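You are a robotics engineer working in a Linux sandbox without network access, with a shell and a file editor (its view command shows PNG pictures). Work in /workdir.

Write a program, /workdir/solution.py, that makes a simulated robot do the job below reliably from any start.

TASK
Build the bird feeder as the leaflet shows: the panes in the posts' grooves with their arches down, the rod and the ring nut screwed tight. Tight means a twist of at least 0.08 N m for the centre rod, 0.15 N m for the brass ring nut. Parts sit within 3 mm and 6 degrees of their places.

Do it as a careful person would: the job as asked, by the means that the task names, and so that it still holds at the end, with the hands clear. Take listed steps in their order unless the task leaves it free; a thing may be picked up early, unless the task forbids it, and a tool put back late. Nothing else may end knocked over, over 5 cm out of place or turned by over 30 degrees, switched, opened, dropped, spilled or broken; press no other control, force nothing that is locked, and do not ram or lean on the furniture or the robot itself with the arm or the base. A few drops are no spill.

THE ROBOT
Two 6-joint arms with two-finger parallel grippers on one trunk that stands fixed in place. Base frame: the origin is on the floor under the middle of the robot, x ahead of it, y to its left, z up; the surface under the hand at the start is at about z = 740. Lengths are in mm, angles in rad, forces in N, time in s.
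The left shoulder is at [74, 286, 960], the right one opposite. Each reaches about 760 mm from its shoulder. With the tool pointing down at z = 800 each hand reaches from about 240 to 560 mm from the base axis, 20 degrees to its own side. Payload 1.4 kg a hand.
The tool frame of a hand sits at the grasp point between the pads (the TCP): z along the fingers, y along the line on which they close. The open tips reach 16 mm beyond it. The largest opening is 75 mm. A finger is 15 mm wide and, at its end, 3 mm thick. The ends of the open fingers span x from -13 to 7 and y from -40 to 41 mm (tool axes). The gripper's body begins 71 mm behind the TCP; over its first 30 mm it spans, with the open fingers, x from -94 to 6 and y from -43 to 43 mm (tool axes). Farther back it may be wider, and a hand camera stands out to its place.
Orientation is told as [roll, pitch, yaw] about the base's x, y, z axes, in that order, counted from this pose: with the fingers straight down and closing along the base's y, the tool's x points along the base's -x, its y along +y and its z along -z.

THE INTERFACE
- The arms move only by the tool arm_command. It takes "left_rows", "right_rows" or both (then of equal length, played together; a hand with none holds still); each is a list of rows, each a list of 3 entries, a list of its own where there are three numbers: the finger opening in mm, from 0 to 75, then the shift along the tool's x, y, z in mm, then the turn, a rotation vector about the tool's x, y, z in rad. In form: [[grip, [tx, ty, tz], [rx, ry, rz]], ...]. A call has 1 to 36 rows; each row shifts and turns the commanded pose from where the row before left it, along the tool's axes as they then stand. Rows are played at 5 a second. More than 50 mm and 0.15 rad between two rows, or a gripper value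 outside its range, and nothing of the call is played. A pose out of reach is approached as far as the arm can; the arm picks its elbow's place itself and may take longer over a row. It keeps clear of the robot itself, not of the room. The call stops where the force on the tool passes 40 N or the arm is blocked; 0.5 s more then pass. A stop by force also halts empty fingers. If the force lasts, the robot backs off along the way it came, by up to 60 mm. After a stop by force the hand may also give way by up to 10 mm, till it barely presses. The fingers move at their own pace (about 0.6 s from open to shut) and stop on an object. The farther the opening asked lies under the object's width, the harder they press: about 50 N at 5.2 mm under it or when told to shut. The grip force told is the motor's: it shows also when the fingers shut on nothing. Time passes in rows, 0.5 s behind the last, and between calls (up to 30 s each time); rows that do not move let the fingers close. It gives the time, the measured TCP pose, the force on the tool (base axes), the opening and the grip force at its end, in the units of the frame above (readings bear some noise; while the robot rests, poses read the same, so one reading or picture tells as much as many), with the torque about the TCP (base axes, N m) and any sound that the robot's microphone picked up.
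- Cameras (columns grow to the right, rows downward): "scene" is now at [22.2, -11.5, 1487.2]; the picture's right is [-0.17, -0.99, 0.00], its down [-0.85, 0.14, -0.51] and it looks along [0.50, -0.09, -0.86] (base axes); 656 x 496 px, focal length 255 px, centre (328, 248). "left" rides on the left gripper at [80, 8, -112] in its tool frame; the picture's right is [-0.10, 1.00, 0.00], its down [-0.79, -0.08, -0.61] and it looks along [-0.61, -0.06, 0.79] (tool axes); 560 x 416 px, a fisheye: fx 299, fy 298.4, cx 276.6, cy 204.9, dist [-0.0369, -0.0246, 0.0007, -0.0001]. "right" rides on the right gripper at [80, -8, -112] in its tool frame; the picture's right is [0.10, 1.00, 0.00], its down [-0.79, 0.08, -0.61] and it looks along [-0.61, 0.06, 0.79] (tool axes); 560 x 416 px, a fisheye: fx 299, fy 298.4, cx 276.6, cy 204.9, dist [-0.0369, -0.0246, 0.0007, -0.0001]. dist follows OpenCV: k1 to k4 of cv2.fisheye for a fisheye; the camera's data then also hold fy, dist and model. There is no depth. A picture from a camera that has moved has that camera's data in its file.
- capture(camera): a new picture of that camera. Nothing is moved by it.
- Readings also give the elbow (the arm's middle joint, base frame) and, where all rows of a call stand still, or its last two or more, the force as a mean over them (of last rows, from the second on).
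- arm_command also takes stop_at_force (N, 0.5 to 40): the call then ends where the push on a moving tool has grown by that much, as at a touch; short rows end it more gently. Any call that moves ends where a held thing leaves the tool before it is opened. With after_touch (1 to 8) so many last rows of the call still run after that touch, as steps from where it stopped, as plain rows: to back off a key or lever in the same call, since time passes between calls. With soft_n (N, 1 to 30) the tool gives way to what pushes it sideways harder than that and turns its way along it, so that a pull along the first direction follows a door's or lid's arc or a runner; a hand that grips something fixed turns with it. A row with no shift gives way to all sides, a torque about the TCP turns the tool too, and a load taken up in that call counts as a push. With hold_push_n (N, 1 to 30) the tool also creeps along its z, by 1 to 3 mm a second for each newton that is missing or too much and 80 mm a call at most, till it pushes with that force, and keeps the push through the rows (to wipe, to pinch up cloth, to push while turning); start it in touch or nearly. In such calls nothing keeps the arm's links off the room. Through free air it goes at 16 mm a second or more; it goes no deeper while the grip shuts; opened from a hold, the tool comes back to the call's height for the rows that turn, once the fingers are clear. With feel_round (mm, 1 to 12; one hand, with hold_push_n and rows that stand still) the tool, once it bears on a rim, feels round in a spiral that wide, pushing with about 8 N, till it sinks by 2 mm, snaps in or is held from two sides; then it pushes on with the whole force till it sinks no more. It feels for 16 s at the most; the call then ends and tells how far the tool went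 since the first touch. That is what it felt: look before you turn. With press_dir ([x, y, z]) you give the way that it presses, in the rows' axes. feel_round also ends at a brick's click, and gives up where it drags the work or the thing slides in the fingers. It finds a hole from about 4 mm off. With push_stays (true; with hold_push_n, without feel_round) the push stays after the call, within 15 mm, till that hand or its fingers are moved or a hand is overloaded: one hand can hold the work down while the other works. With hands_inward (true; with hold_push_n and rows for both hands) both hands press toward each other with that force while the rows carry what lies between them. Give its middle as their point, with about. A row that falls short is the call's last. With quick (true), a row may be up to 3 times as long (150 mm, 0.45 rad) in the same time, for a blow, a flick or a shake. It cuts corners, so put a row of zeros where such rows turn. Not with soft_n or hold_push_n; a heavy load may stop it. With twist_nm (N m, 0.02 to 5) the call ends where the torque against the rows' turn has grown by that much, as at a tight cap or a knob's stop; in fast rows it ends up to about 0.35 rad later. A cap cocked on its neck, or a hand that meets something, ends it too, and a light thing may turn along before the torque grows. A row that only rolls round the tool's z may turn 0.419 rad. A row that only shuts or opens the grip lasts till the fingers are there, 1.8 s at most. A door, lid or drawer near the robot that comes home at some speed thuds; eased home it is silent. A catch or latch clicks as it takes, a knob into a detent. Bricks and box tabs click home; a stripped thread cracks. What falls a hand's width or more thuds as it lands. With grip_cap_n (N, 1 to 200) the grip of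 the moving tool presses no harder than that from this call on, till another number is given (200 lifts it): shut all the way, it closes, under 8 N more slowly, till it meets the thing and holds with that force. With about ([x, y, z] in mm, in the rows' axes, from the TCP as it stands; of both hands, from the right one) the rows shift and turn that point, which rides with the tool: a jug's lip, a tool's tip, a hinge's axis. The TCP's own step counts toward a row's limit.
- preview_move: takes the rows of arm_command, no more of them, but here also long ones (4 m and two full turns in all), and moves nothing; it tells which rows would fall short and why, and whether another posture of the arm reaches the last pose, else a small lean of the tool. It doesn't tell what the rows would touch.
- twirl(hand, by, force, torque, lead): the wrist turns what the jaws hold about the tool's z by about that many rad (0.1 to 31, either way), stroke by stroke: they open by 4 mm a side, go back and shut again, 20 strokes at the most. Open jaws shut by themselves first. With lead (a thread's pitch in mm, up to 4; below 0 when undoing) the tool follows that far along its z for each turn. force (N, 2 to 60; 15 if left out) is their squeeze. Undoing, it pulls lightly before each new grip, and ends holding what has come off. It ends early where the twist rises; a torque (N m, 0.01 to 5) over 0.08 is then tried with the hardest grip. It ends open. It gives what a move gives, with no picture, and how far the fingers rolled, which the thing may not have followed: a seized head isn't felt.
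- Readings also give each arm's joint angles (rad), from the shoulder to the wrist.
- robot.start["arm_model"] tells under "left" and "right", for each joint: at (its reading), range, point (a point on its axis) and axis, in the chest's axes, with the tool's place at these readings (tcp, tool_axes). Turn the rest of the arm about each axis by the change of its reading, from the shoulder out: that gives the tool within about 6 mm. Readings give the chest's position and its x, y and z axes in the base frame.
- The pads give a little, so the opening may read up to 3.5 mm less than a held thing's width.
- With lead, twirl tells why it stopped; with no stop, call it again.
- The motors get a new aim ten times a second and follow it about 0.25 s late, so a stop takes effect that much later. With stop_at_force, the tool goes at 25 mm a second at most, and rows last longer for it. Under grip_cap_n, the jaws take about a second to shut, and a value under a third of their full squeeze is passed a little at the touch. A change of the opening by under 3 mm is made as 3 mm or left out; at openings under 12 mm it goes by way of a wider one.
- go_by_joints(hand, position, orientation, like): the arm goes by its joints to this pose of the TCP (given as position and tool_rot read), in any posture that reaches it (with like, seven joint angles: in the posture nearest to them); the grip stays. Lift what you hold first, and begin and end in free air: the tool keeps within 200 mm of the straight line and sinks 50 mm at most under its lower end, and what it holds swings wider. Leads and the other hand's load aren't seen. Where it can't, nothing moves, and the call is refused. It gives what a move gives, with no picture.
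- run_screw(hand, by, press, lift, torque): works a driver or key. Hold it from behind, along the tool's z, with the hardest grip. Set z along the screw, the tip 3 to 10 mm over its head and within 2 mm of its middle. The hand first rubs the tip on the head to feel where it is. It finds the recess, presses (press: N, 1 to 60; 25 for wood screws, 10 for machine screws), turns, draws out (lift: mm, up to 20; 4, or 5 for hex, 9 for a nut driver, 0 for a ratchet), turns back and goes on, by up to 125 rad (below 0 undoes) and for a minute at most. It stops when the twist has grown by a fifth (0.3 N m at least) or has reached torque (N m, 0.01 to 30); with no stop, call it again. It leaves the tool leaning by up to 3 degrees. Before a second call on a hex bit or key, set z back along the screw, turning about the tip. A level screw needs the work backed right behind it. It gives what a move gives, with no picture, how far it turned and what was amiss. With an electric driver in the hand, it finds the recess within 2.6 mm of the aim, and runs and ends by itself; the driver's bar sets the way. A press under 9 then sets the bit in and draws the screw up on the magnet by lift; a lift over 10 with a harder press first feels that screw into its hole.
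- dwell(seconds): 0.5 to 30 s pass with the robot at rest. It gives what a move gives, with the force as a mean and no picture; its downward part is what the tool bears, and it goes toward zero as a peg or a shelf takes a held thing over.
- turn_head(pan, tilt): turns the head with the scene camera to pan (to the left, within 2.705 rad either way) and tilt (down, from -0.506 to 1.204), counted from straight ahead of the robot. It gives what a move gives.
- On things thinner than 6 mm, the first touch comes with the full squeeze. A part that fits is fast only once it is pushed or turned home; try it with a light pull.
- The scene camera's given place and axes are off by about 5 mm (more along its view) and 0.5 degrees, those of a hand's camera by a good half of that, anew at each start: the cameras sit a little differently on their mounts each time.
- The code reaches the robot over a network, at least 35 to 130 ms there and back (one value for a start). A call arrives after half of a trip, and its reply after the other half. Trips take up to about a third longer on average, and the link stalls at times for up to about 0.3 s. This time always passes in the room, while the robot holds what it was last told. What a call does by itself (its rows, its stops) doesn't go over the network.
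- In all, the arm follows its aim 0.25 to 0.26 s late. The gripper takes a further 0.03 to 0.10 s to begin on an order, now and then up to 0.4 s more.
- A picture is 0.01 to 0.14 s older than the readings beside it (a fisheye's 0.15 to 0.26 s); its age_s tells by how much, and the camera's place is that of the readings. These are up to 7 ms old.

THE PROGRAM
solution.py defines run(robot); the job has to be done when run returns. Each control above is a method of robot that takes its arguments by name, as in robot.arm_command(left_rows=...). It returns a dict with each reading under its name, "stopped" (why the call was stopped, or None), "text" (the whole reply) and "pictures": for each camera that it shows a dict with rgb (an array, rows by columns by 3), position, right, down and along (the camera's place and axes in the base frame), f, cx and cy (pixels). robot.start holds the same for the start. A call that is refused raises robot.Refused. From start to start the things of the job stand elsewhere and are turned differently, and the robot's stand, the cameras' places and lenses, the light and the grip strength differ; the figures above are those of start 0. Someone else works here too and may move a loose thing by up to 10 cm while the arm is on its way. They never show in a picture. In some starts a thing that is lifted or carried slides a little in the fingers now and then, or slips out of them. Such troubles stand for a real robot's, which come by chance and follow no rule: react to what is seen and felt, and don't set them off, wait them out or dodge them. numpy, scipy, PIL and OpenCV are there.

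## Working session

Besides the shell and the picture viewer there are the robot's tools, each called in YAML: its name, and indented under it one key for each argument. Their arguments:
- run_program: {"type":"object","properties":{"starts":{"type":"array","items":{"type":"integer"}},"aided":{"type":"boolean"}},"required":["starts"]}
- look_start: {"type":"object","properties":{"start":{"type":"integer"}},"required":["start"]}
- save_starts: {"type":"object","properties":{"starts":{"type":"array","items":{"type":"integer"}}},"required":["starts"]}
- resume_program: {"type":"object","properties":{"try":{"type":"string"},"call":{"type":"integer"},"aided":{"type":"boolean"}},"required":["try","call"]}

Start 0 reads:
time: 0.0
left_position: [267.0, 57.9, 966.6]
left_tool_rot: [0.002, -0.003, -0.001]
left_force: [0.0, 0.6, -0.2]
left_moment: [-0.03, 0.0, 0.02]
left_finger_gap: 75.1
left_grip_force: 0.0
left_joint angles: [0.768, 0.293, 0.0, 1.541, 1.307, 1.574, 0.766]
left_elbow: [129.0, 233.1, 1213.0]
right_position: [246.3, -485.0, 965.6]
right_tool_rot: [-0.011, 0.002, 0.0]
right_force: [0.2, -0.7, -0.1]
right_moment: [0.02, 0.02, -0.02]
right_finger_gap: 75.1
right_grip_force: 0.2
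right_joint angles: [-0.67, 0.086, 0.0, 1.794, 1.258, 1.58, -0.672]
right_elbow: [93.1, -325.9, 1223.0]
chest position: [0.0, 0.1, 959.9]
chest axes: [[1.0, 0.0, 0.0], [0.0, 1.0, 0.0], [0.0, 0.0, 1.0]]
head pan, tilt: [-0.168, 1.037]
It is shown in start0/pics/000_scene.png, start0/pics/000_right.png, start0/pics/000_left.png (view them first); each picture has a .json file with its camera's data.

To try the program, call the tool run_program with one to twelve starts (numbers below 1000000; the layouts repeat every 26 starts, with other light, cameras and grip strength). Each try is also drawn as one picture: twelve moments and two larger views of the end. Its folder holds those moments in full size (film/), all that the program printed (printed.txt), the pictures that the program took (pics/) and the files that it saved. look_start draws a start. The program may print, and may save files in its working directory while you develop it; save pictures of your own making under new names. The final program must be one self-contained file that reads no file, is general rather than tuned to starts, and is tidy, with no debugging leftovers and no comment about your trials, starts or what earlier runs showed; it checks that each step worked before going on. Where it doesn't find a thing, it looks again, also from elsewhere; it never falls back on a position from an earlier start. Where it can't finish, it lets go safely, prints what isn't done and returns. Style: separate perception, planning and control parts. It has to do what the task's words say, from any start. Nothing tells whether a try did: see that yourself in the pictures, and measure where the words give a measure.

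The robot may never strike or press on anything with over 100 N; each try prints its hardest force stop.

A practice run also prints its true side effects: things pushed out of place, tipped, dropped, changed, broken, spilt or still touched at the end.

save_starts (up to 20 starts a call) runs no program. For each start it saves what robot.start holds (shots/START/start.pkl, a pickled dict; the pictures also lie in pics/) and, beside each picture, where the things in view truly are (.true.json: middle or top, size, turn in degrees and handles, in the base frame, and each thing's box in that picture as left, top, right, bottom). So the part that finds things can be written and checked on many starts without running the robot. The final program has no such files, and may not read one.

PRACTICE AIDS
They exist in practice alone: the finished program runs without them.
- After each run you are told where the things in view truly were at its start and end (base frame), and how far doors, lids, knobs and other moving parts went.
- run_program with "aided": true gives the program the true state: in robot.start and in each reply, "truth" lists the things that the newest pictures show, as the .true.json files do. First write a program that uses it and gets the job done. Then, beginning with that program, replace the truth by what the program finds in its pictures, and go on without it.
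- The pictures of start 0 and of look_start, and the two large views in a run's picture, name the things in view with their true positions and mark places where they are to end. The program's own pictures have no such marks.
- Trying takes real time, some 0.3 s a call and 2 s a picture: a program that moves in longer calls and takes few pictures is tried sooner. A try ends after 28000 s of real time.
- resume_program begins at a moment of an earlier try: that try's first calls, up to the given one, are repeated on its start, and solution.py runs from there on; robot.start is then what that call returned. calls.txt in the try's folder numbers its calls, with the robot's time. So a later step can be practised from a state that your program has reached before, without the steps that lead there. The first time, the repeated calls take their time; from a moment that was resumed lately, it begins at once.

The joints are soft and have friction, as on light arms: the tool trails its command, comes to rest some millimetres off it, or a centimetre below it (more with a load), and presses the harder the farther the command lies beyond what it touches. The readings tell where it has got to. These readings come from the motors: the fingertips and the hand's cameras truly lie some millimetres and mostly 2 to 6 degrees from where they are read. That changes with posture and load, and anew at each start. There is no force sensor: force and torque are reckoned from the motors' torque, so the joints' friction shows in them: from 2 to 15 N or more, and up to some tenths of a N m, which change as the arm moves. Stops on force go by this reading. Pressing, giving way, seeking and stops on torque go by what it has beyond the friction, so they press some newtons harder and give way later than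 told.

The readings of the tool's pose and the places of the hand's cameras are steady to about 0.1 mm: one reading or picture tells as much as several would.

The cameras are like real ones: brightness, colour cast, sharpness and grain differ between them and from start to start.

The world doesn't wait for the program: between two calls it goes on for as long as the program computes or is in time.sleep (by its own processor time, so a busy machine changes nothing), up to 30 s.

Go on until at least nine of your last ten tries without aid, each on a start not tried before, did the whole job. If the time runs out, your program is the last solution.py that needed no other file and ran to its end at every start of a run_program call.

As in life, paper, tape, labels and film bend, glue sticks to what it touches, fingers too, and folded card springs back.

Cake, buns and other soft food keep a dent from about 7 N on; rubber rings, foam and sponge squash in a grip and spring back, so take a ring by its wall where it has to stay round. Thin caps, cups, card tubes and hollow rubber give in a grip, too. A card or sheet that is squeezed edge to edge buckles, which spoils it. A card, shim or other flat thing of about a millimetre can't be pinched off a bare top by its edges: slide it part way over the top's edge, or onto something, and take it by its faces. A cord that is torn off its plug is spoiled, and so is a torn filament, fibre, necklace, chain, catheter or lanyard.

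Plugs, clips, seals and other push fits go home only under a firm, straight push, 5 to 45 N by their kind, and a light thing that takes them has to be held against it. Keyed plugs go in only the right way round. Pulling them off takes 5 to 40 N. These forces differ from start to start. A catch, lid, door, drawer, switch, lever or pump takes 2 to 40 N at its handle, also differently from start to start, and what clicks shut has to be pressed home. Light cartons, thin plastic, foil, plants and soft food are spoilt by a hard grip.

```bash
cd /workdir; ls -laR . | head -50; for f in start0/pics/*.json; do echo $f; cat $f; echo; done; nproc; free -g; python3 -c "import cv2, numpy, scipy; print(cv2.__version__, numpy.__version__, scipy.__version__)"; pip list 2>/dev/null
```

```text
.:
total 16
drwxr-xr-x  4 agent agent 4096 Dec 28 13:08 .
drwxr-xr-x 22 root  root  4096 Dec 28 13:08 ..
drwxr-xr-x  2 agent agent 4096 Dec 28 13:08 pics
drwxr-xr-x  3 agent agent 4096 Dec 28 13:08 start0

./pics:
total 8
drwxr-xr-x 2 agent agent 4096 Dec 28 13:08 .
drwxr-xr-x 4 agent agent 4096 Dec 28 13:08 ..

./start0:
total 12
drwxr-xr-x 3 agent agent 4096 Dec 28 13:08 .
drwxr-xr-x 4 agent agent 4096 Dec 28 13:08 ..
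drwxr-xr-x 2 agent agent 4096 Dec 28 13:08 pics

./start0/pics:
total 1188
drwxr-xr-x 2 agent agent   4096 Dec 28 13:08 .
drwxr-xr-x 3 agent agent   4096 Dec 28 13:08 ..
-rw-r--r-- 1 agent agent    274 Jan  1  1970 000_left.json
-rw-r--r-- 1 agent agent 334802 Jan  1  1970 000_left.png
-rw-r--r-- 1 agent agent    274 Jan  1  1970 000_right.json
-rw-r--r-- 1 agent agent 371782 Jan  1  1970 000_right.png
-rw-r--r-- 1 agent agent    194 Jan  1  1970 000_scene.json
-rw-r--r-- 1 agent agent 487346 Jan  1  1970 000_scene.png
start0/pics/000_left.json
{"position": [186.5, 66.4, 1077.4], "right": [0.0999, 0.995, -0.0016], "down": [0.7844, -0.0777, 0.6154], "along": [0.6123, -0.0627, -0.7882], "f": 299.0, "cx": 276.6, "cy": 204.9, "fy": 298.4, "dist": [-0.0369, -0.0246, 0.0007, -0.0001], "model": "fisheye", "age_s": 0.219}
start0/pics/000_right.json
{"position": [166.4, -491.1, 1077.6], "right": [-0.0978, 0.9951, -0.0129], "down": [0.7878, 0.0853, 0.61], "along": [0.6081, 0.0494, -0.7923], "f": 299.0, "cx": 276.6, "cy": 204.9, "fy": 298.4, "dist": [-0.0369, -0.0246, 0.0007, -0.0001], "model": "fisheye", "age_s": 0.157}
start0/pics/000_scene.json
{"position": [22.2, -11.5, 1487.2], "right": [-0.1667, -0.986, 0.0], "down": [-0.8483, 0.1434, -0.5097], "along": [0.5026, -0.085, -0.8603], "f": 255.4, "cx": 328.0, "cy": 248.0, "age_s": 0.017}
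2
               total        used        free      shared  buff/cache   available
Mem:               3           0           3           0           0           3
Swap:              0           0           0
4.12.0 2.3.5 1.16.1
```

View /workdir/start0/pics/000_scene.png

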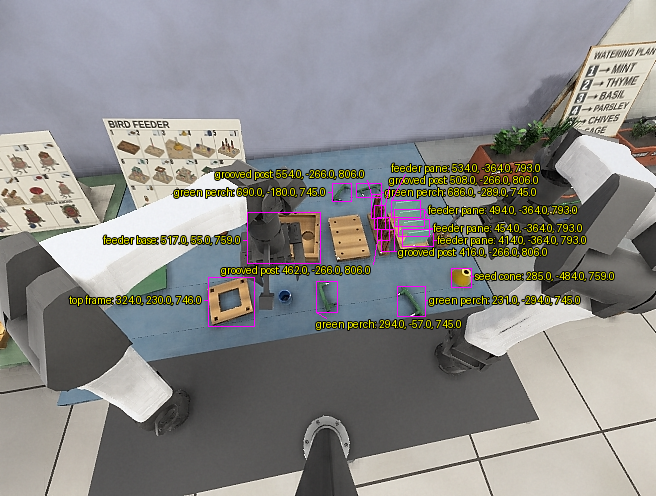

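View /workdir/start0/pics/000_right.png

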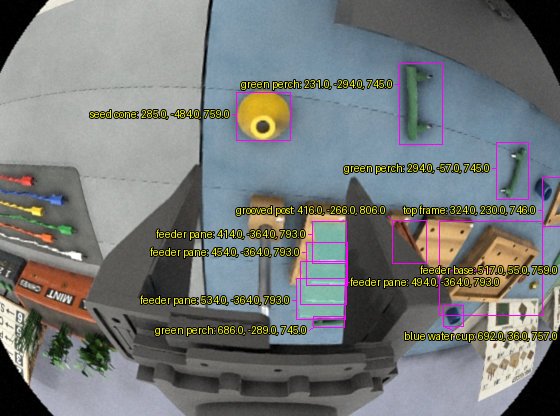

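View /workdir/start0/pics/000_left.png

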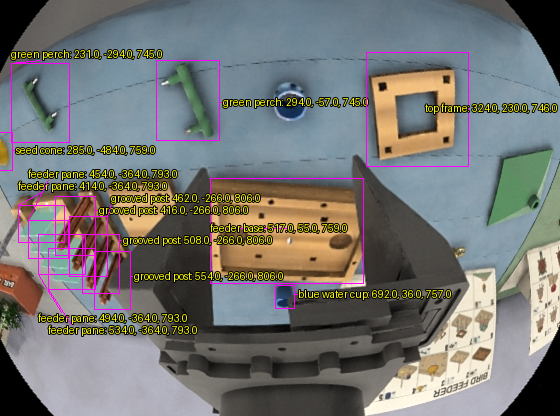

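save_starts:
  starts: [0,1,2,3,4,5,6,7,8,9,10,11,12,13,14,15,16,17,18,19]

```text
shots/0: start.pkl, pics/000_scene.true.json, pics/000_right.true.json, pics/000_left.true.json
shots/1: start.pkl, pics/000_scene.true.json, pics/000_right.true.json, pics/000_left.true.json
shots/2: start.pkl, pics/000_scene.true.json, pics/000_right.true.json, pics/000_left.true.json
shots/3: start.pkl, pics/000_scene.true.json, pics/000_right.true.json, pics/000_left.true.json
shots/4: start.pkl, pics/000_scene.true.json, pics/000_right.true.json, pics/000_left.true.json
shots/5: start.pkl, pics/000_scene.true.json, pics/000_right.true.json, pics/000_left.true.json
shots/6: start.pkl, pics/000_scene.true.json, pics/000_right.true.json, pics/000_left.true.json
shots/7: start.pkl, pics/000_scene.true.json, pics/000_right.true.json, pics/000_left.true.json
shots/8: start.pkl, pics/000_scene.true.json, pics/000_right.true.json, pics/000_left.true.json
shots/9: start.pkl, pics/000_scene.true.json, pics/000_right.true.json, pics/000_left.true.json
shots/10: start.pkl, pics/000_scene.true.json, pics/000_right.true.json, pics/000_left.true.json
shots/11: start.pkl, pics/000_scene.true.json, pics/000_right.true.json, pics/000_left.true.json
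shots/12: start.pkl, pics/000_scene.true.json, pics/000_right.true.json, pics/000_left.true.json
shots/13: start.pkl, pics/000_scene.true.json, pics/000_right.true.json, pics/000_left.true.json
shots/14: start.pkl, pics/000_scene.true.json, pics/000_right.true.json, pics/000_left.true.json
shots/15: start.pkl, pics/000_scene.true.json, pics/000_right.true.json, pics/000_left.true.json
shots/16: start.pkl, pics/000_scene.true.json, pics/000_right.true.json, pics/000_left.true.json
shots/17: start.pkl, pics/000_scene.true.json, pics/000_right.true.json, pics/000_left.true.json
shots/18: start.pkl, pics/000_scene.true.json, pics/000_right.true.json, pics/000_left.true.json
shots/19: start.pkl, pics/000_scene.true.json, pics/000_right.true.json, pics/000_left.true.json
```

look_start:
  start: 1

```text
time: 0.0
left_position: [299.9, 257.9, 967.4]
left_tool_rot: [0.003, -0.004, 0.002]
left_force: [-0.2, 0.4, -0.1]
left_moment: [0.01, 0.0, -0.02]
left_finger_gap: 74.9
left_grip_force: 0.1
left_joint angles: [0.148, 0.054, 0.0, 1.819, 1.265, 1.574, 0.15]
left_elbow: [93.9, 295.1, 1224.0]
right_position: [296.7, -408.4, 964.7]
right_tool_rot: [-0.012, -0.002, -0.002]
right_force: [0.1, 0.3, 0.3]
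right_moment: [-0.03, 0.01, -0.01]
right_finger_gap: 74.9
right_grip_force: 0.1
right_joint angles: [-0.363, 0.105, 0.0, 1.775, 1.255, 1.581, -0.363]
right_elbow: [104.8, -317.1, 1223.0]
chest position: [0.2, -0.1, 959.9]
chest axes: [[1.0, 0.0, 0.0], [0.0, 1.0, 0.0], [0.0, 0.0, 1.0]]
head pan, tilt: [0.084, 0.997]
pictures: runs/002_start1/pics/000_scene.png, runs/002_start1/pics/000_right.png, runs/002_start1/pics/000_left.png
```

```bash
cd /workdir; ls -R shots/0 runs pics; for c in scene left right; do python3 -c "
import json
d=json.load(open('shots/0/pics/000_$c.true.json'))
for x in (d if isinstance(d,list) else [d]): print(x)
"; echo; done; python3 -c "
import pickle
d=pickle.load(open('shots/0/start.pkl','rb'))
for k,v in d.items():
    if k=='pictures':
        for c,p in v.items(): print(c,{a:(b if a!='rgb' else b.shape) for a,b in p.items()})
    else: print(k,repr(v))
"
```

```text
pics:

runs:
002_start1

runs/002_start1:
pics

runs/002_start1/pics:
000_left.json
000_left.png
000_right.json
000_right.png
000_scene.json
000_scene.png

shots/0:
pics
start.pkl

shots/0/pics:
000_left.json
000_left.png
000_left.true.json
000_right.json
000_right.png
000_right.true.json
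000_scene.json
000_scene.png
000_scene.true.json
{'time_s': 0.0, 'things': [{'name': 'feeder base', 'centre': [517.0, 55.0, 759.0], 'size': [240.0, 180.0, 39.0], 'yaw': -100.0, 'tilt': 0, 'foot_top_z': [740.0, 779.0], 'box': [247, 212, 320, 263]}, {'name': 'seed cone', 'centre': [285.0, -484.0, 759.0], 'size': [62.0, 62.0, 38.0], 'yaw': 143.0, 'tilt': 0, 'foot_top_z': [740.0, 778.0], 'box': [451, 268, 471, 287]}, {'name': 'grooved post', 'centre': [416.0, -266.0, 806.0], 'size': [16.0, 16.0, 120.0], 'yaw': 90.0, 'tilt': 0, 'foot_top_z': [746.0, 866.0], 'box': [381, 229, 394, 251]}, {'name': 'feeder pane', 'centre': [414.0, -364.0, 793.0], 'size': [80.0, 3.0, 98.0], 'yaw': -90.0, 'tilt': 2, 'foot_top_z': [744.0, 842.0], 'box': [402, 229, 433, 246]}, {'name': 'green perch', 'centre': [686.0, -289.0, 745.0], 'size': [100.0, 12.0, 37.0], 'yaw': 102.0, 'tilt': 88, 'foot_top_z': [739.0, 752.0], 'box': [356, 183, 381, 197]}, {'name': 'grooved post', 'centre': [462.0, -266.0, 806.0], 'size': [16.0, 16.0, 120.0], 'yaw': 90.0, 'tilt': 0, 'foot_top_z': [746.0, 866.0], 'box': [377, 217, 389, 240]}, {'name': 'feeder pane', 'centre': [454.0, -364.0, 793.0], 'size': [80.0, 3.0, 98.0], 'yaw': -90.0, 'tilt': 2, 'foot_top_z': [744.0, 842.0], 'box': [398, 219, 429, 236]}, {'name': 'green perch', 'centre': [231.0, -294.0, 745.0], 'size': [100.0, 12.0, 37.0], 'yaw': 18.0, 'tilt': 88, 'foot_top_z': [739.0, 752.0], 'box': [397, 286, 425, 316]}, {'name': 'grooved post', 'centre': [508.0, -266.0, 806.0], 'size': [16.0, 16.0, 120.0], 'yaw': 90.0, 'tilt': 0, 'foot_top_z': [746.0, 866.0], 'box': [374, 205, 385, 229]}, {'name': 'feeder pane', 'centre': [494.0, -364.0, 793.0], 'size': [80.0, 3.0, 98.0], 'yaw': -90.0, 'tilt': 2, 'foot_top_z': [744.0, 842.0], 'box': [394, 209, 424, 226]}, {'name': 'green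 perch', 'centre': [690.0, -180.0, 745.0], 'size': [100.0, 12.0, 37.0], 'yaw': 140.0, 'tilt': 88, 'foot_top_z': [739.0, 752.0], 'box': [332, 183, 351, 201]}, {'name': 'grooved post', 'centre': [554.0, -266.0, 806.0], 'size': [16.0, 16.0, 120.0], 'yaw': 90.0, 'tilt': 0, 'foot_top_z': [746.0, 866.0], 'box': [371, 194, 381, 218]}, {'name': 'feeder pane', 'centre': [534.0, -364.0, 793.0], 'size': [80.0, 3.0, 98.0], 'yaw': -90.0, 'tilt': 2, 'foot_top_z': [744.0, 842.0], 'box': [391, 200, 420, 217]}, {'name': 'green perch', 'centre': [294.0, -57.0, 745.0], 'size': [100.0, 12.0, 37.0], 'yaw': -169.0, 'tilt': 88, 'foot_top_z': [739.0, 752.0], 'box': [316, 281, 337, 312]}, {'name': 'top frame', 'centre': [324.0, 230.0, 746.0], 'size': [116.0, 116.0, 12.0], 'yaw': 100.0, 'tilt': 0, 'foot_top_z': [740.0, 752.0], 'box': [208, 277, 254, 326]}, {'name': 'blue water cup', 'centre': [692.0, 36.0, 757.0], 'size': [36.0, 36.0, 34.0], 'yaw': -84.0, 'tilt': 0, 'foot_top_z': [740.0, 774.0]}]}

{'time_s': 0.0, 'things': [{'name': 'feeder base', 'centre': [517.0, 55.0, 759.0], 'size': [240.0, 180.0, 39.0], 'yaw': -100.0, 'tilt': 0, 'foot_top_z': [740.0, 779.0], 'box': [210, 178, 363, 283]}, {'name': 'seed cone', 'centre': [285.0, -484.0, 759.0], 'size': [62.0, 62.0, 38.0], 'yaw': 143.0, 'tilt': 0, 'foot_top_z': [740.0, 778.0], 'box': [-14, 132, 12, 170]}, {'name': 'grooved post', 'centre': [416.0, -266.0, 806.0], 'size': [16.0, 16.0, 120.0], 'yaw': 90.0, 'tilt': 0, 'foot_top_z': [746.0, 866.0], 'box': [55, 196, 95, 255]}, {'name': 'feeder pane', 'centre': [414.0, -364.0, 793.0], 'size': [80.0, 3.0, 98.0], 'yaw': -90.0, 'tilt': 2, 'foot_top_z': [744.0, 842.0], 'box': [18, 205, 64, 242]}, {'name': 'green perch', 'centre': [686.0, -289.0, 745.0], 'size': [100.0, 12.0, 37.0], 'yaw': 102.0, 'tilt':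 88, 'foot_top_z': [739.0, 752.0]}, {'name': 'grooved post', 'centre': [462.0, -266.0, 806.0], 'size': [16.0, 16.0, 120.0], 'yaw': 90.0, 'tilt': 0, 'foot_top_z': [746.0, 866.0], 'box': [69, 216, 107, 276]}, {'name': 'feeder pane', 'centre': [454.0, -364.0, 793.0], 'size': [80.0, 3.0, 98.0], 'yaw': -90.0, 'tilt': 2, 'foot_top_z': [744.0, 842.0], 'box': [28, 220, 68, 258]}, {'name': 'green perch', 'centre': [231.0, -294.0, 745.0], 'size': [100.0, 12.0, 37.0], 'yaw': 18.0, 'tilt': 88, 'foot_top_z': [739.0, 752.0], 'box': [11, 63, 69, 142]}, {'name': 'grooved post', 'centre': [508.0, -266.0, 806.0], 'size': [16.0, 16.0, 120.0], 'yaw': 90.0, 'tilt': 0, 'foot_top_z': [746.0, 866.0], 'box': [82, 234, 119, 293]}, {'name': 'feeder pane', 'centre': [494.0, -364.0, 793.0], 'size': [80.0, 3.0, 98.0], 'yaw': -90.0, 'tilt': 2, 'foot_top_z': [744.0, 842.0], 'box': [38, 234, 85, 274]}, {'name': 'green perch', 'centre': [690.0, -180.0, 745.0], 'size': [100.0, 12.0, 37.0], 'yaw': 140.0, 'tilt': 88, 'foot_top_z': [739.0, 752.0]}, {'name': 'grooved post', 'centre': [554.0, -266.0, 806.0], 'size': [16.0, 16.0, 120.0], 'yaw': 90.0, 'tilt': 0, 'foot_top_z': [746.0, 866.0], 'box': [94, 251, 130, 309]}, {'name': 'feeder pane', 'centre': [534.0, -364.0, 793.0], 'size': [80.0, 3.0, 98.0], 'yaw': -90.0, 'tilt': 2, 'foot_top_z': [744.0, 842.0], 'box': [48, 248, 95, 289]}, {'name': 'green perch', 'centre': [294.0, -57.0, 745.0], 'size': [100.0, 12.0, 37.0], 'yaw': -169.0, 'tilt': 88, 'foot_top_z': [739.0, 752.0], 'box': [156, 60, 219, 140]}, {'name': 'top frame', 'centre': [324.0, 230.0, 746.0], 'size': [116.0, 116.0, 12.0], 'yaw': 100.0, 'tilt': 0, 'foot_top_z': [740.0, 752.0], 'box': [366, 52, 468, 166]}, {'name': 'blue water cup', 'centre': [692.0, 36.0, 757.0], 'size': [36.0, 36.0, 34.0], 'yaw':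 -84.0, 'tilt': 0, 'foot_top_z': [740.0, 774.0], 'box': [275, 285, 294, 308]}]}

{'time_s': 0.0, 'things': [{'name': 'feeder base', 'centre': [517.0, 55.0, 759.0], 'size': [240.0, 180.0, 39.0], 'yaw': -100.0, 'tilt': 0, 'foot_top_z': [740.0, 779.0], 'box': [439, 221, 542, 315]}, {'name': 'seed cone', 'centre': [285.0, -484.0, 759.0], 'size': [62.0, 62.0, 38.0], 'yaw': 143.0, 'tilt': 0, 'foot_top_z': [740.0, 778.0], 'box': [236, 92, 290, 140]}, {'name': 'grooved post', 'centre': [416.0, -266.0, 806.0], 'size': [16.0, 16.0, 120.0], 'yaw': 90.0, 'tilt': 0, 'foot_top_z': [746.0, 866.0], 'box': [392, 220, 426, 263]}, {'name': 'feeder pane', 'centre': [414.0, -364.0, 793.0], 'size': [80.0, 3.0, 98.0], 'yaw': -90.0, 'tilt': 2, 'foot_top_z': [744.0, 842.0], 'box': [312, 221, 346, 263]}, {'name': 'green perch', 'centre': [686.0, -289.0, 745.0], 'size': [100.0, 12.0, 37.0], 'yaw': 102.0, 'tilt': 88, 'foot_top_z': [739.0, 752.0], 'box': [313, 316, 344, 327]}, {'name': 'grooved post', 'centre': [462.0, -266.0, 806.0], 'size': [16.0, 16.0, 120.0], 'yaw': 90.0, 'tilt': 0, 'foot_top_z': [746.0, 866.0]}, {'name': 'feeder pane', 'centre': [454.0, -364.0, 793.0], 'size': [80.0, 3.0, 98.0], 'yaw': -90.0, 'tilt': 2, 'foot_top_z': [744.0, 842.0], 'box': [306, 242, 347, 285]}, {'name': 'green perch', 'centre': [231.0, -294.0, 745.0], 'size': [100.0, 12.0, 37.0], 'yaw': 18.0, 'tilt': 88, 'foot_top_z': [739.0, 752.0], 'box': [399, 63, 442, 144]}, {'name': 'grooved post', 'centre': [508.0, -266.0, 806.0], 'size': [16.0, 16.0, 120.0], 'yaw': 90.0, 'tilt': 0, 'foot_top_z': [746.0, 866.0]}, {'name': 'feeder pane', 'centre': [494.0, -364.0, 793.0], 'size': [80.0, 3.0, 98.0], 'yaw': -90.0, 'tilt': 2, 'foot_top_z': [744.0, 842.0], 'box': [300, 261, 346, 304]}, {'name': 'green perch', 'centre': [690.0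, -180.0, 745.0], 'size': [100.0, 12.0, 37.0], 'yaw': 140.0, 'tilt': 88, 'foot_top_z': [739.0, 752.0]}, {'name': 'grooved post', 'centre': [554.0, -266.0, 806.0], 'size': [16.0, 16.0, 120.0], 'yaw': 90.0, 'tilt': 0, 'foot_top_z': [746.0, 866.0]}, {'name': 'feeder pane', 'centre': [534.0, -364.0, 793.0], 'size': [80.0, 3.0, 98.0], 'yaw': -90.0, 'tilt': 2, 'foot_top_z': [744.0, 842.0], 'box': [296, 278, 345, 319]}, {'name': 'green perch', 'centre': [294.0, -57.0, 745.0], 'size': [100.0, 12.0, 37.0], 'yaw': -169.0, 'tilt': 88, 'foot_top_z': [739.0, 752.0], 'box': [496, 142, 528, 199]}, {'name': 'top frame', 'centre': [324.0, 230.0, 746.0], 'size': [116.0, 116.0, 12.0], 'yaw': 100.0, 'tilt': 0, 'foot_top_z': [740.0, 752.0], 'box': [542, 177, 578, 226]}, {'name': 'blue water cup', 'centre': [692.0, 36.0, 757.0], 'size': [36.0, 36.0, 34.0], 'yaw': -84.0, 'tilt': 0, 'foot_top_z': [740.0, 774.0], 'box': [443, 305, 463, 326]}]}

stopped None
text 'time: 0.0\nleft_position: [267.0, 57.9, 966.6]\nleft_tool_rot: [0.002, -0.003, -0.001]\nleft_force: [0.0, 0.6, -0.2]\nleft_moment: [-0.03, 0.0, 0.02]\nleft_finger_gap: 75.1\nleft_grip_force: 0.0\nleft_joint angles: [0.768, 0.293, 0.0, 1.541, 1.307, 1.574, 0.766]\nleft_elbow: [129.0, 233.1, 1213.0]\nright_position: [246.3, -485.0, 965.6]\nright_tool_rot: [-0.011, 0.002, 0.0]\nright_force: [0.2, -0.7, -0.1]\nright_moment: [0.02, 0.02, -0.02]\nright_finger_gap: 75.1\nright_grip_force: 0.2\nright_joint angles: [-0.67, 0.086, 0.0, 1.794, 1.258, 1.58, -0.672]\nright_elbow: [93.1, -325.9, 1223.0]\nchest position: [0.0, 0.1, 959.9]\nchest axes: [[1.0, 0.0, 0.0], [0.0, 1.0, 0.0], [0.0, 0.0, 1.0]]\nhead pan, tilt: [-0.168, 1.037]'
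time 0.0
left_position [267.0, 57.9, 966.6]
left_tool_rot [0.002, -0.003, -0.001]
left_force [0.0, 0.6, -0.2]
left_moment [-0.03, 0.0, 0.02]
left_finger_gap 75.1
left_grip_force 0.0
left_joint angles [0.768, 0.293, 0.0, 1.541, 1.307, 1.574, 0.766]
left_elbow [129.0, 233.1, 1213.0]
right_position [246.3, -485.0, 965.6]
right_tool_rot [-0.011, 0.002, 0.0]
right_force [0.2, -0.7, -0.1]
right_moment [0.02, 0.02, -0.02]
right_finger_gap 75.1
right_grip_force 0.2
right_joint angles [-0.67, 0.086, 0.0, 1.794, 1.258, 1.58, -0.672]
right_elbow [93.1, -325.9, 1223.0]
chest position [0.0, 0.1, 959.9]
chest axes [[1.0, 0.0, 0.0], [0.0, 1.0, 0.0], [0.0, 0.0, 1.0]]
head pan, tilt [-0.168, 1.037]
scene {'position': array([  22.2,  -11.5, 1487.2]), 'right': array([-0.1667, -0.986 ,  0.    ]), 'down': array([-0.8483,  0.1434, -0.5097]), 'along': array([ 0.5026, -0.085 , -0.8603]), 'f': 255.4, 'cx': 328.0, 'cy': 248.0, 'age_s': 0.017, 'rgb': (496, 656, 3)}
right {'position': array([ 166.4, -491.1, 1077.6]), 'right': array([-0.0978,  0.9951, -0.0129]), 'down': array([0.7878, 0.0853, 0.61  ]), 'along': array([ 0.6081,  0.0494, -0.7923]), 'f': 299.0, 'cx': 276.6, 'cy': 204.9, 'fy': 298.4, 'dist': array([-0.0369, -0.0246,  0.0007, -0.0001]), 'model': 'fisheye', 'age_s': 0.157, 'rgb': (416, 560, 3)}
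left {'position': array([ 186.5,   66.4, 1077.4]), 'right': array([ 0.0999,  0.995 , -0.0016]), 'down': array([ 0.7844, -0.0777,  0.6154]), 'along': array([ 0.6123, -0.0627, -0.7882]), 'f': 299.0, 'cx': 276.6, 'cy': 204.9, 'fy': 298.4, 'dist': array([-0.0369, -0.0246,  0.0007, -0.0001]), 'model': 'fisheye', 'age_s': 0.219, 'rgb': (416, 560, 3)}
arm_model {'left': {'at': [0.76847, 0.29269, 0.0, 1.54043, 1.30673, 1.57376, 0.7669], 'range': [[-2.58309, 3.01942], [-1.53589, 2.05949], [0.0, 0.0], [0.03491, 3.05433], [-1.53589, 1.53589], [0.03491, 3.10669], [-2.05949, 2.05949]], 'point': [[60.0, 300.0, -40.9], [74.4, 286.1, 0.0], [74.4, 286.1, 0.0], [129.1, 233.1, 252.8], [310.4, 57.9, 247.2], [338.9, 30.3, 173.3], [310.6, 57.8, 137.9]], 'axis': [[0.0, 0.0, -1.0], [0.6951, 0.7189, 0.0], [0.0, 0.0, 0.0], [0.6951, 0.7189, 0.0], [0.6951, 0.7189, 0.0], [0.7189, -0.6951, 0.0018], [-0.0034, -0.001, 1.0]], 'slides': [False, False, False, False, False, False, False], 'tcp': [267.1, 58.0, 6.7], 'tool_axes': [[-1.0, 0.0017, -0.0034], [0.0017, 1.0, 0.001], [0.0034, 0.001, -1.0]]}, 'right': {'at': [-0.6709, 0.0857, 0.0, 1.7935, 1.25803, 1.58005, -0.67178], 'range': [[-2.58309, 3.01942], [-1.53589, 2.05949], [0.0, 0.0], [0.03491, 3.05433], [-1.53589, 1.53589], [0.03491, 3.10669], [-2.05949, 2.05949]], 'point': [[60.0, -300.0, -40.9], [75.7, -312.4, 0.0], [75.7, -312.4, 0.0], [93.4, -326.5, 263.0], [290.5, -482.9, 245.8], [321.7, -507.7, 172.0], [290.6, -483.5, 136.5]], 'axis': [[0.0, 0.0, 1.0], [0.6218, 0.7832, 0.0], [0.0, 0.0, 0.0], [0.6218, 0.7832, 0.0], [0.6218, 0.7832, 0.0], [-0.7832, 0.6218, -0.0045], [-0.0023, -0.0101, -0.9999]], 'slides': [False, False, False, False, False, False, False], 'tcp': [246.3, -484.9, 5.7], 'tool_axes': [[-1.0, -0.0007, 0.0023], [-0.0007, 1.0, -0.0101], [-0.0023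, -0.0101, -0.9999]]}}
```

View /workdir/runs/002_start1/pics/000_scene.png

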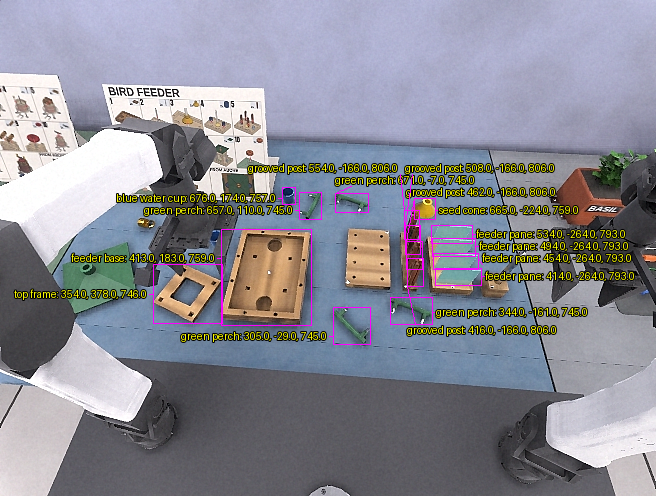

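```bash
cd /workdir; mkdir -p tmp; cat > tmp/sheet.py <<'E'
import cv2, numpy as np
ims=[cv2.imread(f'shots/{i}/pics/000_scene.png') for i in range(20)]
for k in range(0,20,6):
    s=ims[k:k+6]
    while len(s)<6: s.append(np.zeros_like(s[0]))
    s=[cv2.putText(x[60:420].copy(),str(k+i),(10,30),0,1,(0,0,255),2) for i,x in enumerate(s)]
    cv2.imwrite(f'tmp/sheet{k}.png',np.vstack([np.hstack(s[j:j+2]) for j in (0,2,4)]))
E
python3 tmp/sheet.py; python3 -c "
import json
for i in range(20):
    T={}
    for c in ('scene','left','right'):
        for t in json.load(open(f'shots/{i}/pics/000_{c}.true.json'))['things']:
            T[(t['name'],tuple(t['centre']))]=t
    print(i, '; '.join(f\"{k[0].split()[-1]} {int(k[1][0])},{int(k[1][1])} y{int(t['yaw'])}\" for k,t in sorted(T.items())))
"
```

```text
0 cup 692,36 y-84; base 517,55 y-100; pane 414,-364 y-90; pane 454,-364 y-90; pane 494,-364 y-90; pane 534,-364 y-90; perch 231,-294 y18; perch 294,-57 y-169; perch 686,-289 y102; perch 690,-180 y140; post 416,-266 y90; post 462,-266 y90; post 508,-266 y90; post 554,-266 y90; cone 285,-484 y143; frame 324,230 y100
1 cup 676,174 y-79; base 413,183 y0; pane 414,-264 y-90; pane 454,-264 y-90; pane 494,-264 y-90; pane 534,-264 y-90; perch 305,-29 y-133; perch 344,-161 y71; perch 657,110 y-16; perch 671,-7 y70; post 416,-166 y90; post 462,-166 y90; post 508,-166 y90; post 554,-166 y90; cone 665,-224 y-14; frame 354,378 y70
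2 cup 545,277 y27; base 487,2 y-91; pane 414,-414 y-90; pane 454,-414 y-90; pane 494,-414 y-90; pane 534,-414 y-90; perch 238,-95 y102; perch 338,-56 y-82; perch 616,-105 y73; perch 688,-294 y-94; post 416,-316 y90; post 462,-316 y90; post 508,-316 y90; post 554,-316 y90; cone 320,-343 y-18; frame 382,213 y-77
3 cup 306,28 y-57; base 515,-60 y9; pane 414,-464 y-90; pane 454,-464 y-90; pane 494,-464 y-90; pane 534,-464 y-90; perch 227,-237 y178; perch 277,-530 y161; perch 723,-208 y167; perch 742,-83 y-70; post 416,-366 y90; post 462,-366 y90; post 508,-366 y90; post 554,-366 y90; cone 713,-344 y-32; frame 362,142 y-74
4 cup 608,212 y-39; base 490,-56 y-90; pane 414,-464 y-90; pane 454,-464 y-90; pane 494,-464 y-90; pane 534,-464 y-90; perch 243,-334 y130; perch 333,-150 y-60; perch 678,-127 y-41; perch 747,-164 y95; post 416,-366 y90; post 462,-366 y90; post 508,-366 y90; post 554,-366 y90; cone 732,-456 y72; frame 388,156 y-79
5 cup 476,295 y99; base 506,40 y-90; pane 414,-364 y-90; pane 454,-364 y-90; pane 494,-364 y-90; pane 534,-364 y-90; perch 277,-140 y4; perch 292,-356 y-36; perch 679,44 y-109; perch 687,-278 y-50; post 416,-266 y90; post 462,-266 y90; post 508,-266 y90; post 554,-266 y90; cone 590,-469 y40; frame 327,256 y-28
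6 cup 437,302 y-110; base 493,31 y154; pane 414,-364 y-90; pane 454,-364 y-90; pane 494,-364 y-90; pane 534,-364 y-90; perch 229,-143 y143; perch 290,-347 y-143; perch 722,-244 y14; perch 724,-169 y-125; post 416,-266 y90; post 462,-266 y90; post 508,-266 y90; post 554,-266 y90; cone 626,-489 y82; frame 252,158 y-23
7 cup 573,201 y94; base 490,44 y-90; pane 414,-364 y-90; pane 454,-364 y-90; pane 494,-364 y-90; pane 534,-364 y-90; perch 317,-37 y83; perch 471,-300 y-180; perch 657,-119 y-2; perch 660,-388 y20; post 416,-266 y90; post 462,-266 y90; post 508,-266 y90; post 554,-266 y90; cone 241,-275 y-125; frame 261,129 y28
8 cup 570,254 y99; base 431,-68 y-174; pane 414,-464 y-90; pane 454,-464 y-90; pane 494,-464 y-90; pane 534,-464 y-90; perch 324,-437 y32; perch 342,-283 y105; perch 421,-262 y-90; perch 650,-188 y35; post 416,-366 y90; post 462,-366 y90; post 508,-366 y90; post 554,-366 y90; cone 316,-578 y11; frame 463,133 y-75
9 cup 303,197 y-11; base 407,35 y90; pane 464,-364 y-90; pane 504,-364 y-90; pane 544,-364 y-90; pane 584,-364 y-90; perch 344,-193 y-179; perch 348,-295 y-137; perch 619,34 y-93; perch 732,-122 y-43; post 466,-266 y90; post 512,-266 y90; post 558,-266 y90; post 604,-266 y90; cone 319,-409 y-35; frame 495,256 y-90
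10 cup 292,105 y62; base 539,-44 y85; pane 414,-464 y-90; pane 454,-464 y-90; pane 494,-464 y-90; pane 534,-464 y-90; perch 246,-319 y-132; perch 292,-500 y-87; perch 625,-439 y-16; perch 797,-257 y-93; post 416,-366 y90; post 462,-366 y90; post 508,-366 y90; post 554,-366 y90; cone 677,-559 y52; frame 459,163 y-86
11 cup 582,399 y-151; base 462,135 y89; pane 414,-264 y-90; pane 454,-264 y-90; pane 494,-264 y-90; pane 534,-264 y-90; perch 307,180 y-71; perch 325,-97 y138; perch 506,-397 y122; perch 691,-139 y9; post 416,-166 y90; post 462,-166 y90; post 508,-166 y90; post 554,-166 y90; cone 310,-275 y-149; frame 366,375 y-31
12 cup 728,76 y73; base 540,94 y-90; pane 464,-314 y-90; pane 504,-314 y-90; pane 544,-314 y-90; pane 584,-314 y-90; perch 369,-128 y-101; perch 556,-112 y-90; perch 663,96 y85; perch 751,-92 y122; post 466,-216 y90; post 512,-216 y90; post 558,-216 y90; post 604,-216 y90; cone 306,-241 y171; frame 544,310 y-93
13 cup 561,263 y-164; base 435,44 y-12; pane 414,-364 y-90; pane 454,-364 y-90; pane 494,-364 y-90; pane 534,-364 y-90; perch 276,-143 y-95; perch 652,-26 y121; perch 653,-231 y-143; perch 658,-392 y-49; post 416,-266 y90; post 462,-266 y90; post 508,-266 y90; post 554,-266 y90; cone 564,-513 y20; frame 366,250 y-71
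14 cup 315,99 y122; base 502,91 y-91; pane 414,-314 y-90; pane 454,-314 y-90; pane 494,-314 y-90; pane 534,-314 y-90; perch 219,-343 y135; perch 563,-110 y-68; perch 683,-365 y99; perch 737,-221 y-76; post 416,-216 y90; post 462,-216 y90; post 508,-216 y90; post 554,-216 y90; cone 351,-448 y-67; frame 276,286 y119
15 cup 531,144 y99; base 362,118 y176; pane 414,-314 y-90; pane 454,-314 y-90; pane 494,-314 y-90; pane 534,-314 y-90; perch 261,-230 y132; perch 463,-112 y-90; perch 619,-363 y-2; perch 640,-65 y-42; post 416,-216 y90; post 462,-216 y90; post 508,-216 y90; post 554,-216 y90; cone 583,-448 y-180; frame 507,346 y16
16 cup 554,322 y132; base 415,93 y99; pane 414,-314 y-90; pane 454,-314 y-90; pane 494,-314 y-90; pane 534,-314 y-90; perch 237,-16 y-75; perch 281,-266 y-150; perch 618,-33 y77; perch 627,-402 y10; post 416,-216 y90; post 462,-216 y90; post 508,-216 y90; post 554,-216 y90; cone 563,-501 y-2; frame 399,350 y147
17 cup 354,260 y56; base 400,90 y-13; pane 414,-314 y-90; pane 454,-314 y-90; pane 494,-314 y-90; pane 534,-314 y-90; perch 268,-379 y134; perch 321,-118 y-61; perch 667,-165 y121; perch 669,4 y36; post 416,-216 y90; post 462,-216 y90; post 508,-216 y90; post 554,-216 y90; cone 559,-425 y-74; frame 481,306 y-89
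18 cup 542,218 y-76; base 475,43 y-93; pane 414,-364 y-90; pane 454,-364 y-90; pane 494,-364 y-90; pane 534,-364 y-90; perch 225,-237 y127; perch 656,-317 y58; perch 685,-152 y-43; perch 704,35 y-44; post 416,-266 y90; post 462,-266 y90; post 508,-266 y90; post 554,-266 y90; cone 287,-416 y90; frame 402,257 y-82
19 cup 648,6 y-49; base 495,-11 y-91; pane 414,-414 y-90; pane 454,-414 y-90; pane 494,-414 y-90; pane 534,-414 y-90; perch 304,2 y-124; perch 659,-302 y-23; perch 669,-127 y115; perch 688,-473 y31; post 416,-316 y90; post 462,-316 y90; post 508,-316 y90; post 554,-316 y90; cone 296,-425 y66; frame 421,226 y-116
```

View /workdir/tmp/sheet0.png

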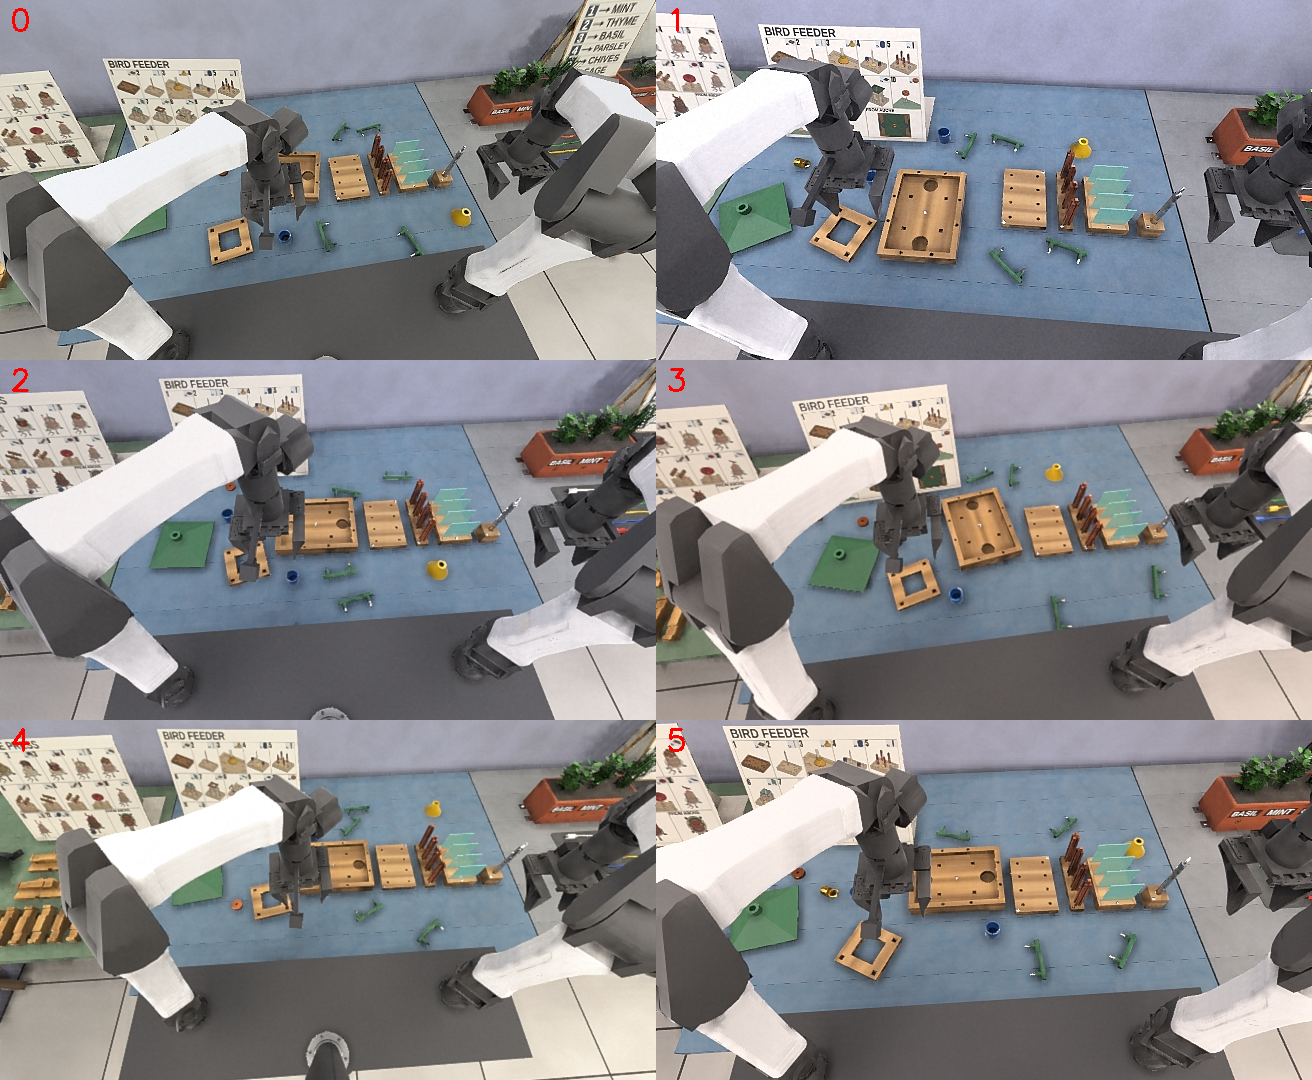

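```bash
cd /workdir; cat > tmp/exlib.py <<'E'
import numpy as np, cv2, pickle, json
from scipy.spatial.transform import Rotation as Rot
R0=np.diag([-1.,1,-1])
def rpy2R(r): return Rot.from_euler('xyz',r).as_matrix()@R0
def R2rpy(R): return Rot.from_matrix(R@R0.T).as_euler('xyz')
class H:
    def __init__(s,robot):
        s.r=robot; s.last=robot.start; s.g={'left':75,'right':75}; s.n=0
        s.cmd={h:s.pose(h) for h in ('left','right')}
    def pose(s,h): return np.array(s.last[h+'_position'],float), rpy2R(s.last[h+'_tool_rot'])
    def rows(s,h,p,R,step=45,ang=0.14):
        p0,Ra=s.cmd[h]; p=np.array(p,float)
        rv=Rot.from_matrix(Ra.T@R).as_rotvec()
        n=int(max(1,np.ceil(np.linalg.norm(p-p0)/step),np.ceil(np.linalg.norm(rv)/ang)))
        out=[];Rc=Ra
        for i in range(n):
            out.append([s.g[h],list(map(float,Rc.T@(p-p0)/n)),list(map(float,rv/n))]); Rc=Rc@Rot.from_rotvec(rv/n).as_matrix()
        return out
    def go(s,h,p,R,step=45,show=True,**kw):
        rows=s.rows(h,p,R,step)
        for i in range(0,len(rows),36):
            s.last=s.r.arm_command(**{h+'_rows':rows[i:i+36]},**kw)
        s.cmd[h]=(np.array(p,float),R)
        q,Q=s.pose(h)
        if show: print(h,'cmd',np.round(p,1),'err',np.round(q-p,1),np.round(np.degrees(Rot.from_matrix(Q@R.T).as_rotvec()),2),'F',s.last[h+'_force'],s.last['stopped'],list(s.last['pictures']))
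    def snap(s,c,name):
        r=s.r.capture(camera=c); P=r['pictures'][c]
        pickle.dump({k:v for k,v in r.items()},open(name+'.pkl','wb'))
        cv2.imwrite(name+'.png',P['rgb'][:,:,::-1]); return r
E
cat tmp/exlib.py > solution.py; cat >> solution.py <<'E'
def run(robot):
    h=H(robot)
    print(robot.start.keys()); print(robot.start.get('truth'))
    print([m for m in dir(robot) if not m.startswith('_')])
    h.go('left',[300,420,1050],rpy2R([0,0,0.3]))
    print(h.last['text'])
    h.go('right',[300,-520,1050],rpy2R([0,0,-0.3]))
    r=robot.turn_head(pan=0.1,tilt=0.9); print(r['text'],r['pictures'].keys())
    r=h.snap('scene','s0'); print(r['text'], r.keys()); print(r.get('truth'))
    h.go('left',[500,330,1000],rpy2R([0,-0.5,0.0]))
    h.snap('left','l0')
    h.go('left',[600,330,960],rpy2R([0,-0.75,0.0]))
    h.snap('left','l1')
    h.go('left',[600,420,960],rpy2R([0,-0.75,0.0]))
    h.snap('left','l2')
    h.go('left',[600,240,960],rpy2R([0,-0.75,0.0]))
    h.snap('left','l3')
    print(h.last['text'])
E
```

```text
(no output)
```

run_program:
  starts: [1]
  aided: true

```text
start 1: the program ran to its end; ended at 9 s after 12 calls; force stops 0; side effects: none; picture: runs/003_start1/film.png
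truly, at the start (base frame, mm): feeder base middle [413.0, 183.0, 759.0], turned 0.0 degrees; seed cone middle [665.0, -224.0, 759.0], turned -14.0 degrees; grooved post middle [416.0, -166.0, 806.0], turned 90.0 degrees; feeder pane middle [414.0, -264.0, 793.0], turned -90.0 degrees; green perch middle [305.0, -29.0, 745.0], turned -133.0 degrees; grooved post middle [462.0, -166.0, 806.0], turned 90.0 degrees; feeder pane middle [454.0, -264.0, 793.0], turned -90.0 degrees; green perch middle [671.0, -7.0, 745.0], turned 70.0 degrees; grooved post middle [508.0, -166.0, 806.0], turned 90.0 degrees; feeder pane middle [494.0, -264.0, 793.0], turned -90.0 degrees; green perch middle [657.0, 110.0, 745.0], turned -16.0 degrees; grooved post middle [554.0, -166.0, 806.0], turned 90.0 degrees; feeder pane middle [534.0, -264.0, 793.0], turned -90.0 degrees; green perch middle [344.0, -161.0, 745.0], turned 71.0 degrees; top frame middle [354.0, 378.0, 746.0], turned 70.0 degrees; blue water cup middle [676.0, 174.0, 757.0], turned -79.0 degrees
truly, at the end (base frame, mm): feeder base middle [413.0, 183.0, 759.0], turned 0.0 degrees; seed cone middle [665.0, -224.0, 759.0], turned -14.0 degrees; grooved post middle [416.0, -166.0, 806.0], turned 90.0 degrees; feeder pane middle [414.0, -264.0, 793.0], turned -90.0 degrees; green perch middle [305.0, -29.0, 745.0], turned -133.0 degrees; grooved post middle [462.0, -166.0, 806.0], turned 90.0 degrees; feeder pane middle [454.0, -264.0, 793.0], turned -90.0 degrees; green perch middle [671.0, -7.0, 745.0], turned 70.0 degrees; grooved post middle [508.0, -166.0, 806.0], turned 90.0 degrees; feeder pane middle [494.0, -264.0, 793.0], turned -90.0 degrees; green perch middle [657.0, 110.0, 745.0], turned -16.0 degrees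; grooved post middle [554.0, -166.0, 806.0], turned 90.0 degrees; feeder pane middle [534.0, -264.0, 793.0], turned -90.0 degrees; green perch middle [344.0, -161.0, 745.0], turned 71.0 degrees; top frame middle [354.0, 378.0, 746.0], turned 70.0 degrees; blue water cup middle [676.0, 174.0, 757.0], turned -79.0 degrees
 'yaw': -90.0, 'tilt': 2, 'foot_top_z': [744.0, 842.0]}, {'name': 'green perch', 'centre': [671.0, -7.0, 745.0], 'size': [100.0, 12.0, 37.0], 'yaw': 70.0, 'tilt': 88, 'foot_top_z': [739.0, 752.0]}, {'name': 'grooved post', 'centre': [508.0, -166.0, 806.0], 'size': [16.0, 16.0, 120.0], 'yaw': 90.0, 'tilt': 0, 'foot_top_z': [746.0, 866.0]}, {'name': 'feeder pane', 'centre': [494.0, -264.0, 793.0], 'size': [80.0, 3.0, 98.0], 'yaw': -90.0, 'tilt': 2, 'foot_top_z': [744.0, 842.0]}, {'name': 'green perch', 'centre': [657.0, 110.0, 745.0], 'size': [100.0, 12.0, 37.0], 'yaw': -16.0, 'tilt': 88, 'foot_top_z': [739.0, 752.0]}, {'name': 'grooved post', 'centre': [554.0, -166.0, 806.0], 'size': [16.0, 16.0, 120.0], 'yaw': 90.0, 'tilt': 0, 'foot_top_z': [746.0, 866.0]}, {'name': 'feeder pane', 'centre': [534.0, -264.0, 793.0], 'size': [80.0, 3.0, 98.0], 'yaw': -90.0, 'tilt': 2, 'foot_top_z': [744.0, 842.0]}, {'name': 'green perch', 'centre': [344.0, -161.0, 745.0], 'size': [100.0, 12.0, 37.0], 'yaw': 71.0, 'tilt': 88, 'foot_top_z': [739.0, 752.0]}, {'name': 'top frame', 'centre': [354.0, 378.0, 746.0], 'size': [116.0, 116.0, 12.0], 'yaw': 70.0, 'tilt': 0, 'foot_top_z': [740.0, 752.0]}, {'name': 'blue water cup', 'centre': [676.0, 174.0, 757.0], 'size': [36.0, 36.0, 34.0], 'yaw': -79.0, 'tilt': 0, 'foot_top_z': [740.0, 774.0]}]
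left cmd [ 500  330 1000] err [ -5.9 -42.5 -14.9] [-0.01 -0.34 -2.98] F [-5.3, 0.0, -2.0] None []
left cmd [600 330 960] err [ -5.4 -47.  -13.5] [ 0.16 -0.35 -3.22] F [5.3, 0.3, 1.6] None []
left cmd [600 420 960] err [  0.4 -47.8 -14.2] [ 0.36 -0.64 -3.26] F [-5.0, -0.7, -1.2] None []
left cmd [600 240 960] err [-10.8 -46.7 -13.4] [ 0.06 -0.63 -3.53] F [-6.8, 1.4, -2.0] None []
time: 9.4
left_position: [589.2, 193.3, 946.6]
left_tool_rot: [0.002, -0.761, -0.063]
left_force: [-6.8, 1.4, -2.0]
left_moment: [-0.02, -0.04, -0.08]
left_finger_gap: 74.9
left_grip_force: 0.0
left_joint angles: [0.225, 0.548, 0.0, 1.398, 0.442, 1.684, 0.119]
left_elbow: [214.1, 265.1, 1185.0]
right_position: [297.5, -487.4, 1024.5]
right_tool_rot: [-0.005, -0.005, -0.211]
right_force: [-0.8, 1.1, 0.1]
right_moment: [0.0, 0.01, 0.01]
right_finger_gap: 74.9
right_grip_force: 0.0
right_joint angles: [-0.609, 0.284, 0.0, 1.319, 1.531, 1.574, -0.4]
right_elbow: [136.9, -354.1, 1213.0]
left joints allow a turn about the tool's z of: [2.094, -1.92]
chest position: [0.2, -0.1, 959.9]
chest axes: [[1.0, 0.0, 0.0], [0.0, 1.0, 0.0], [0.0, 0.0, 1.0]]
head pan, tilt: [0.099, 0.901]
```

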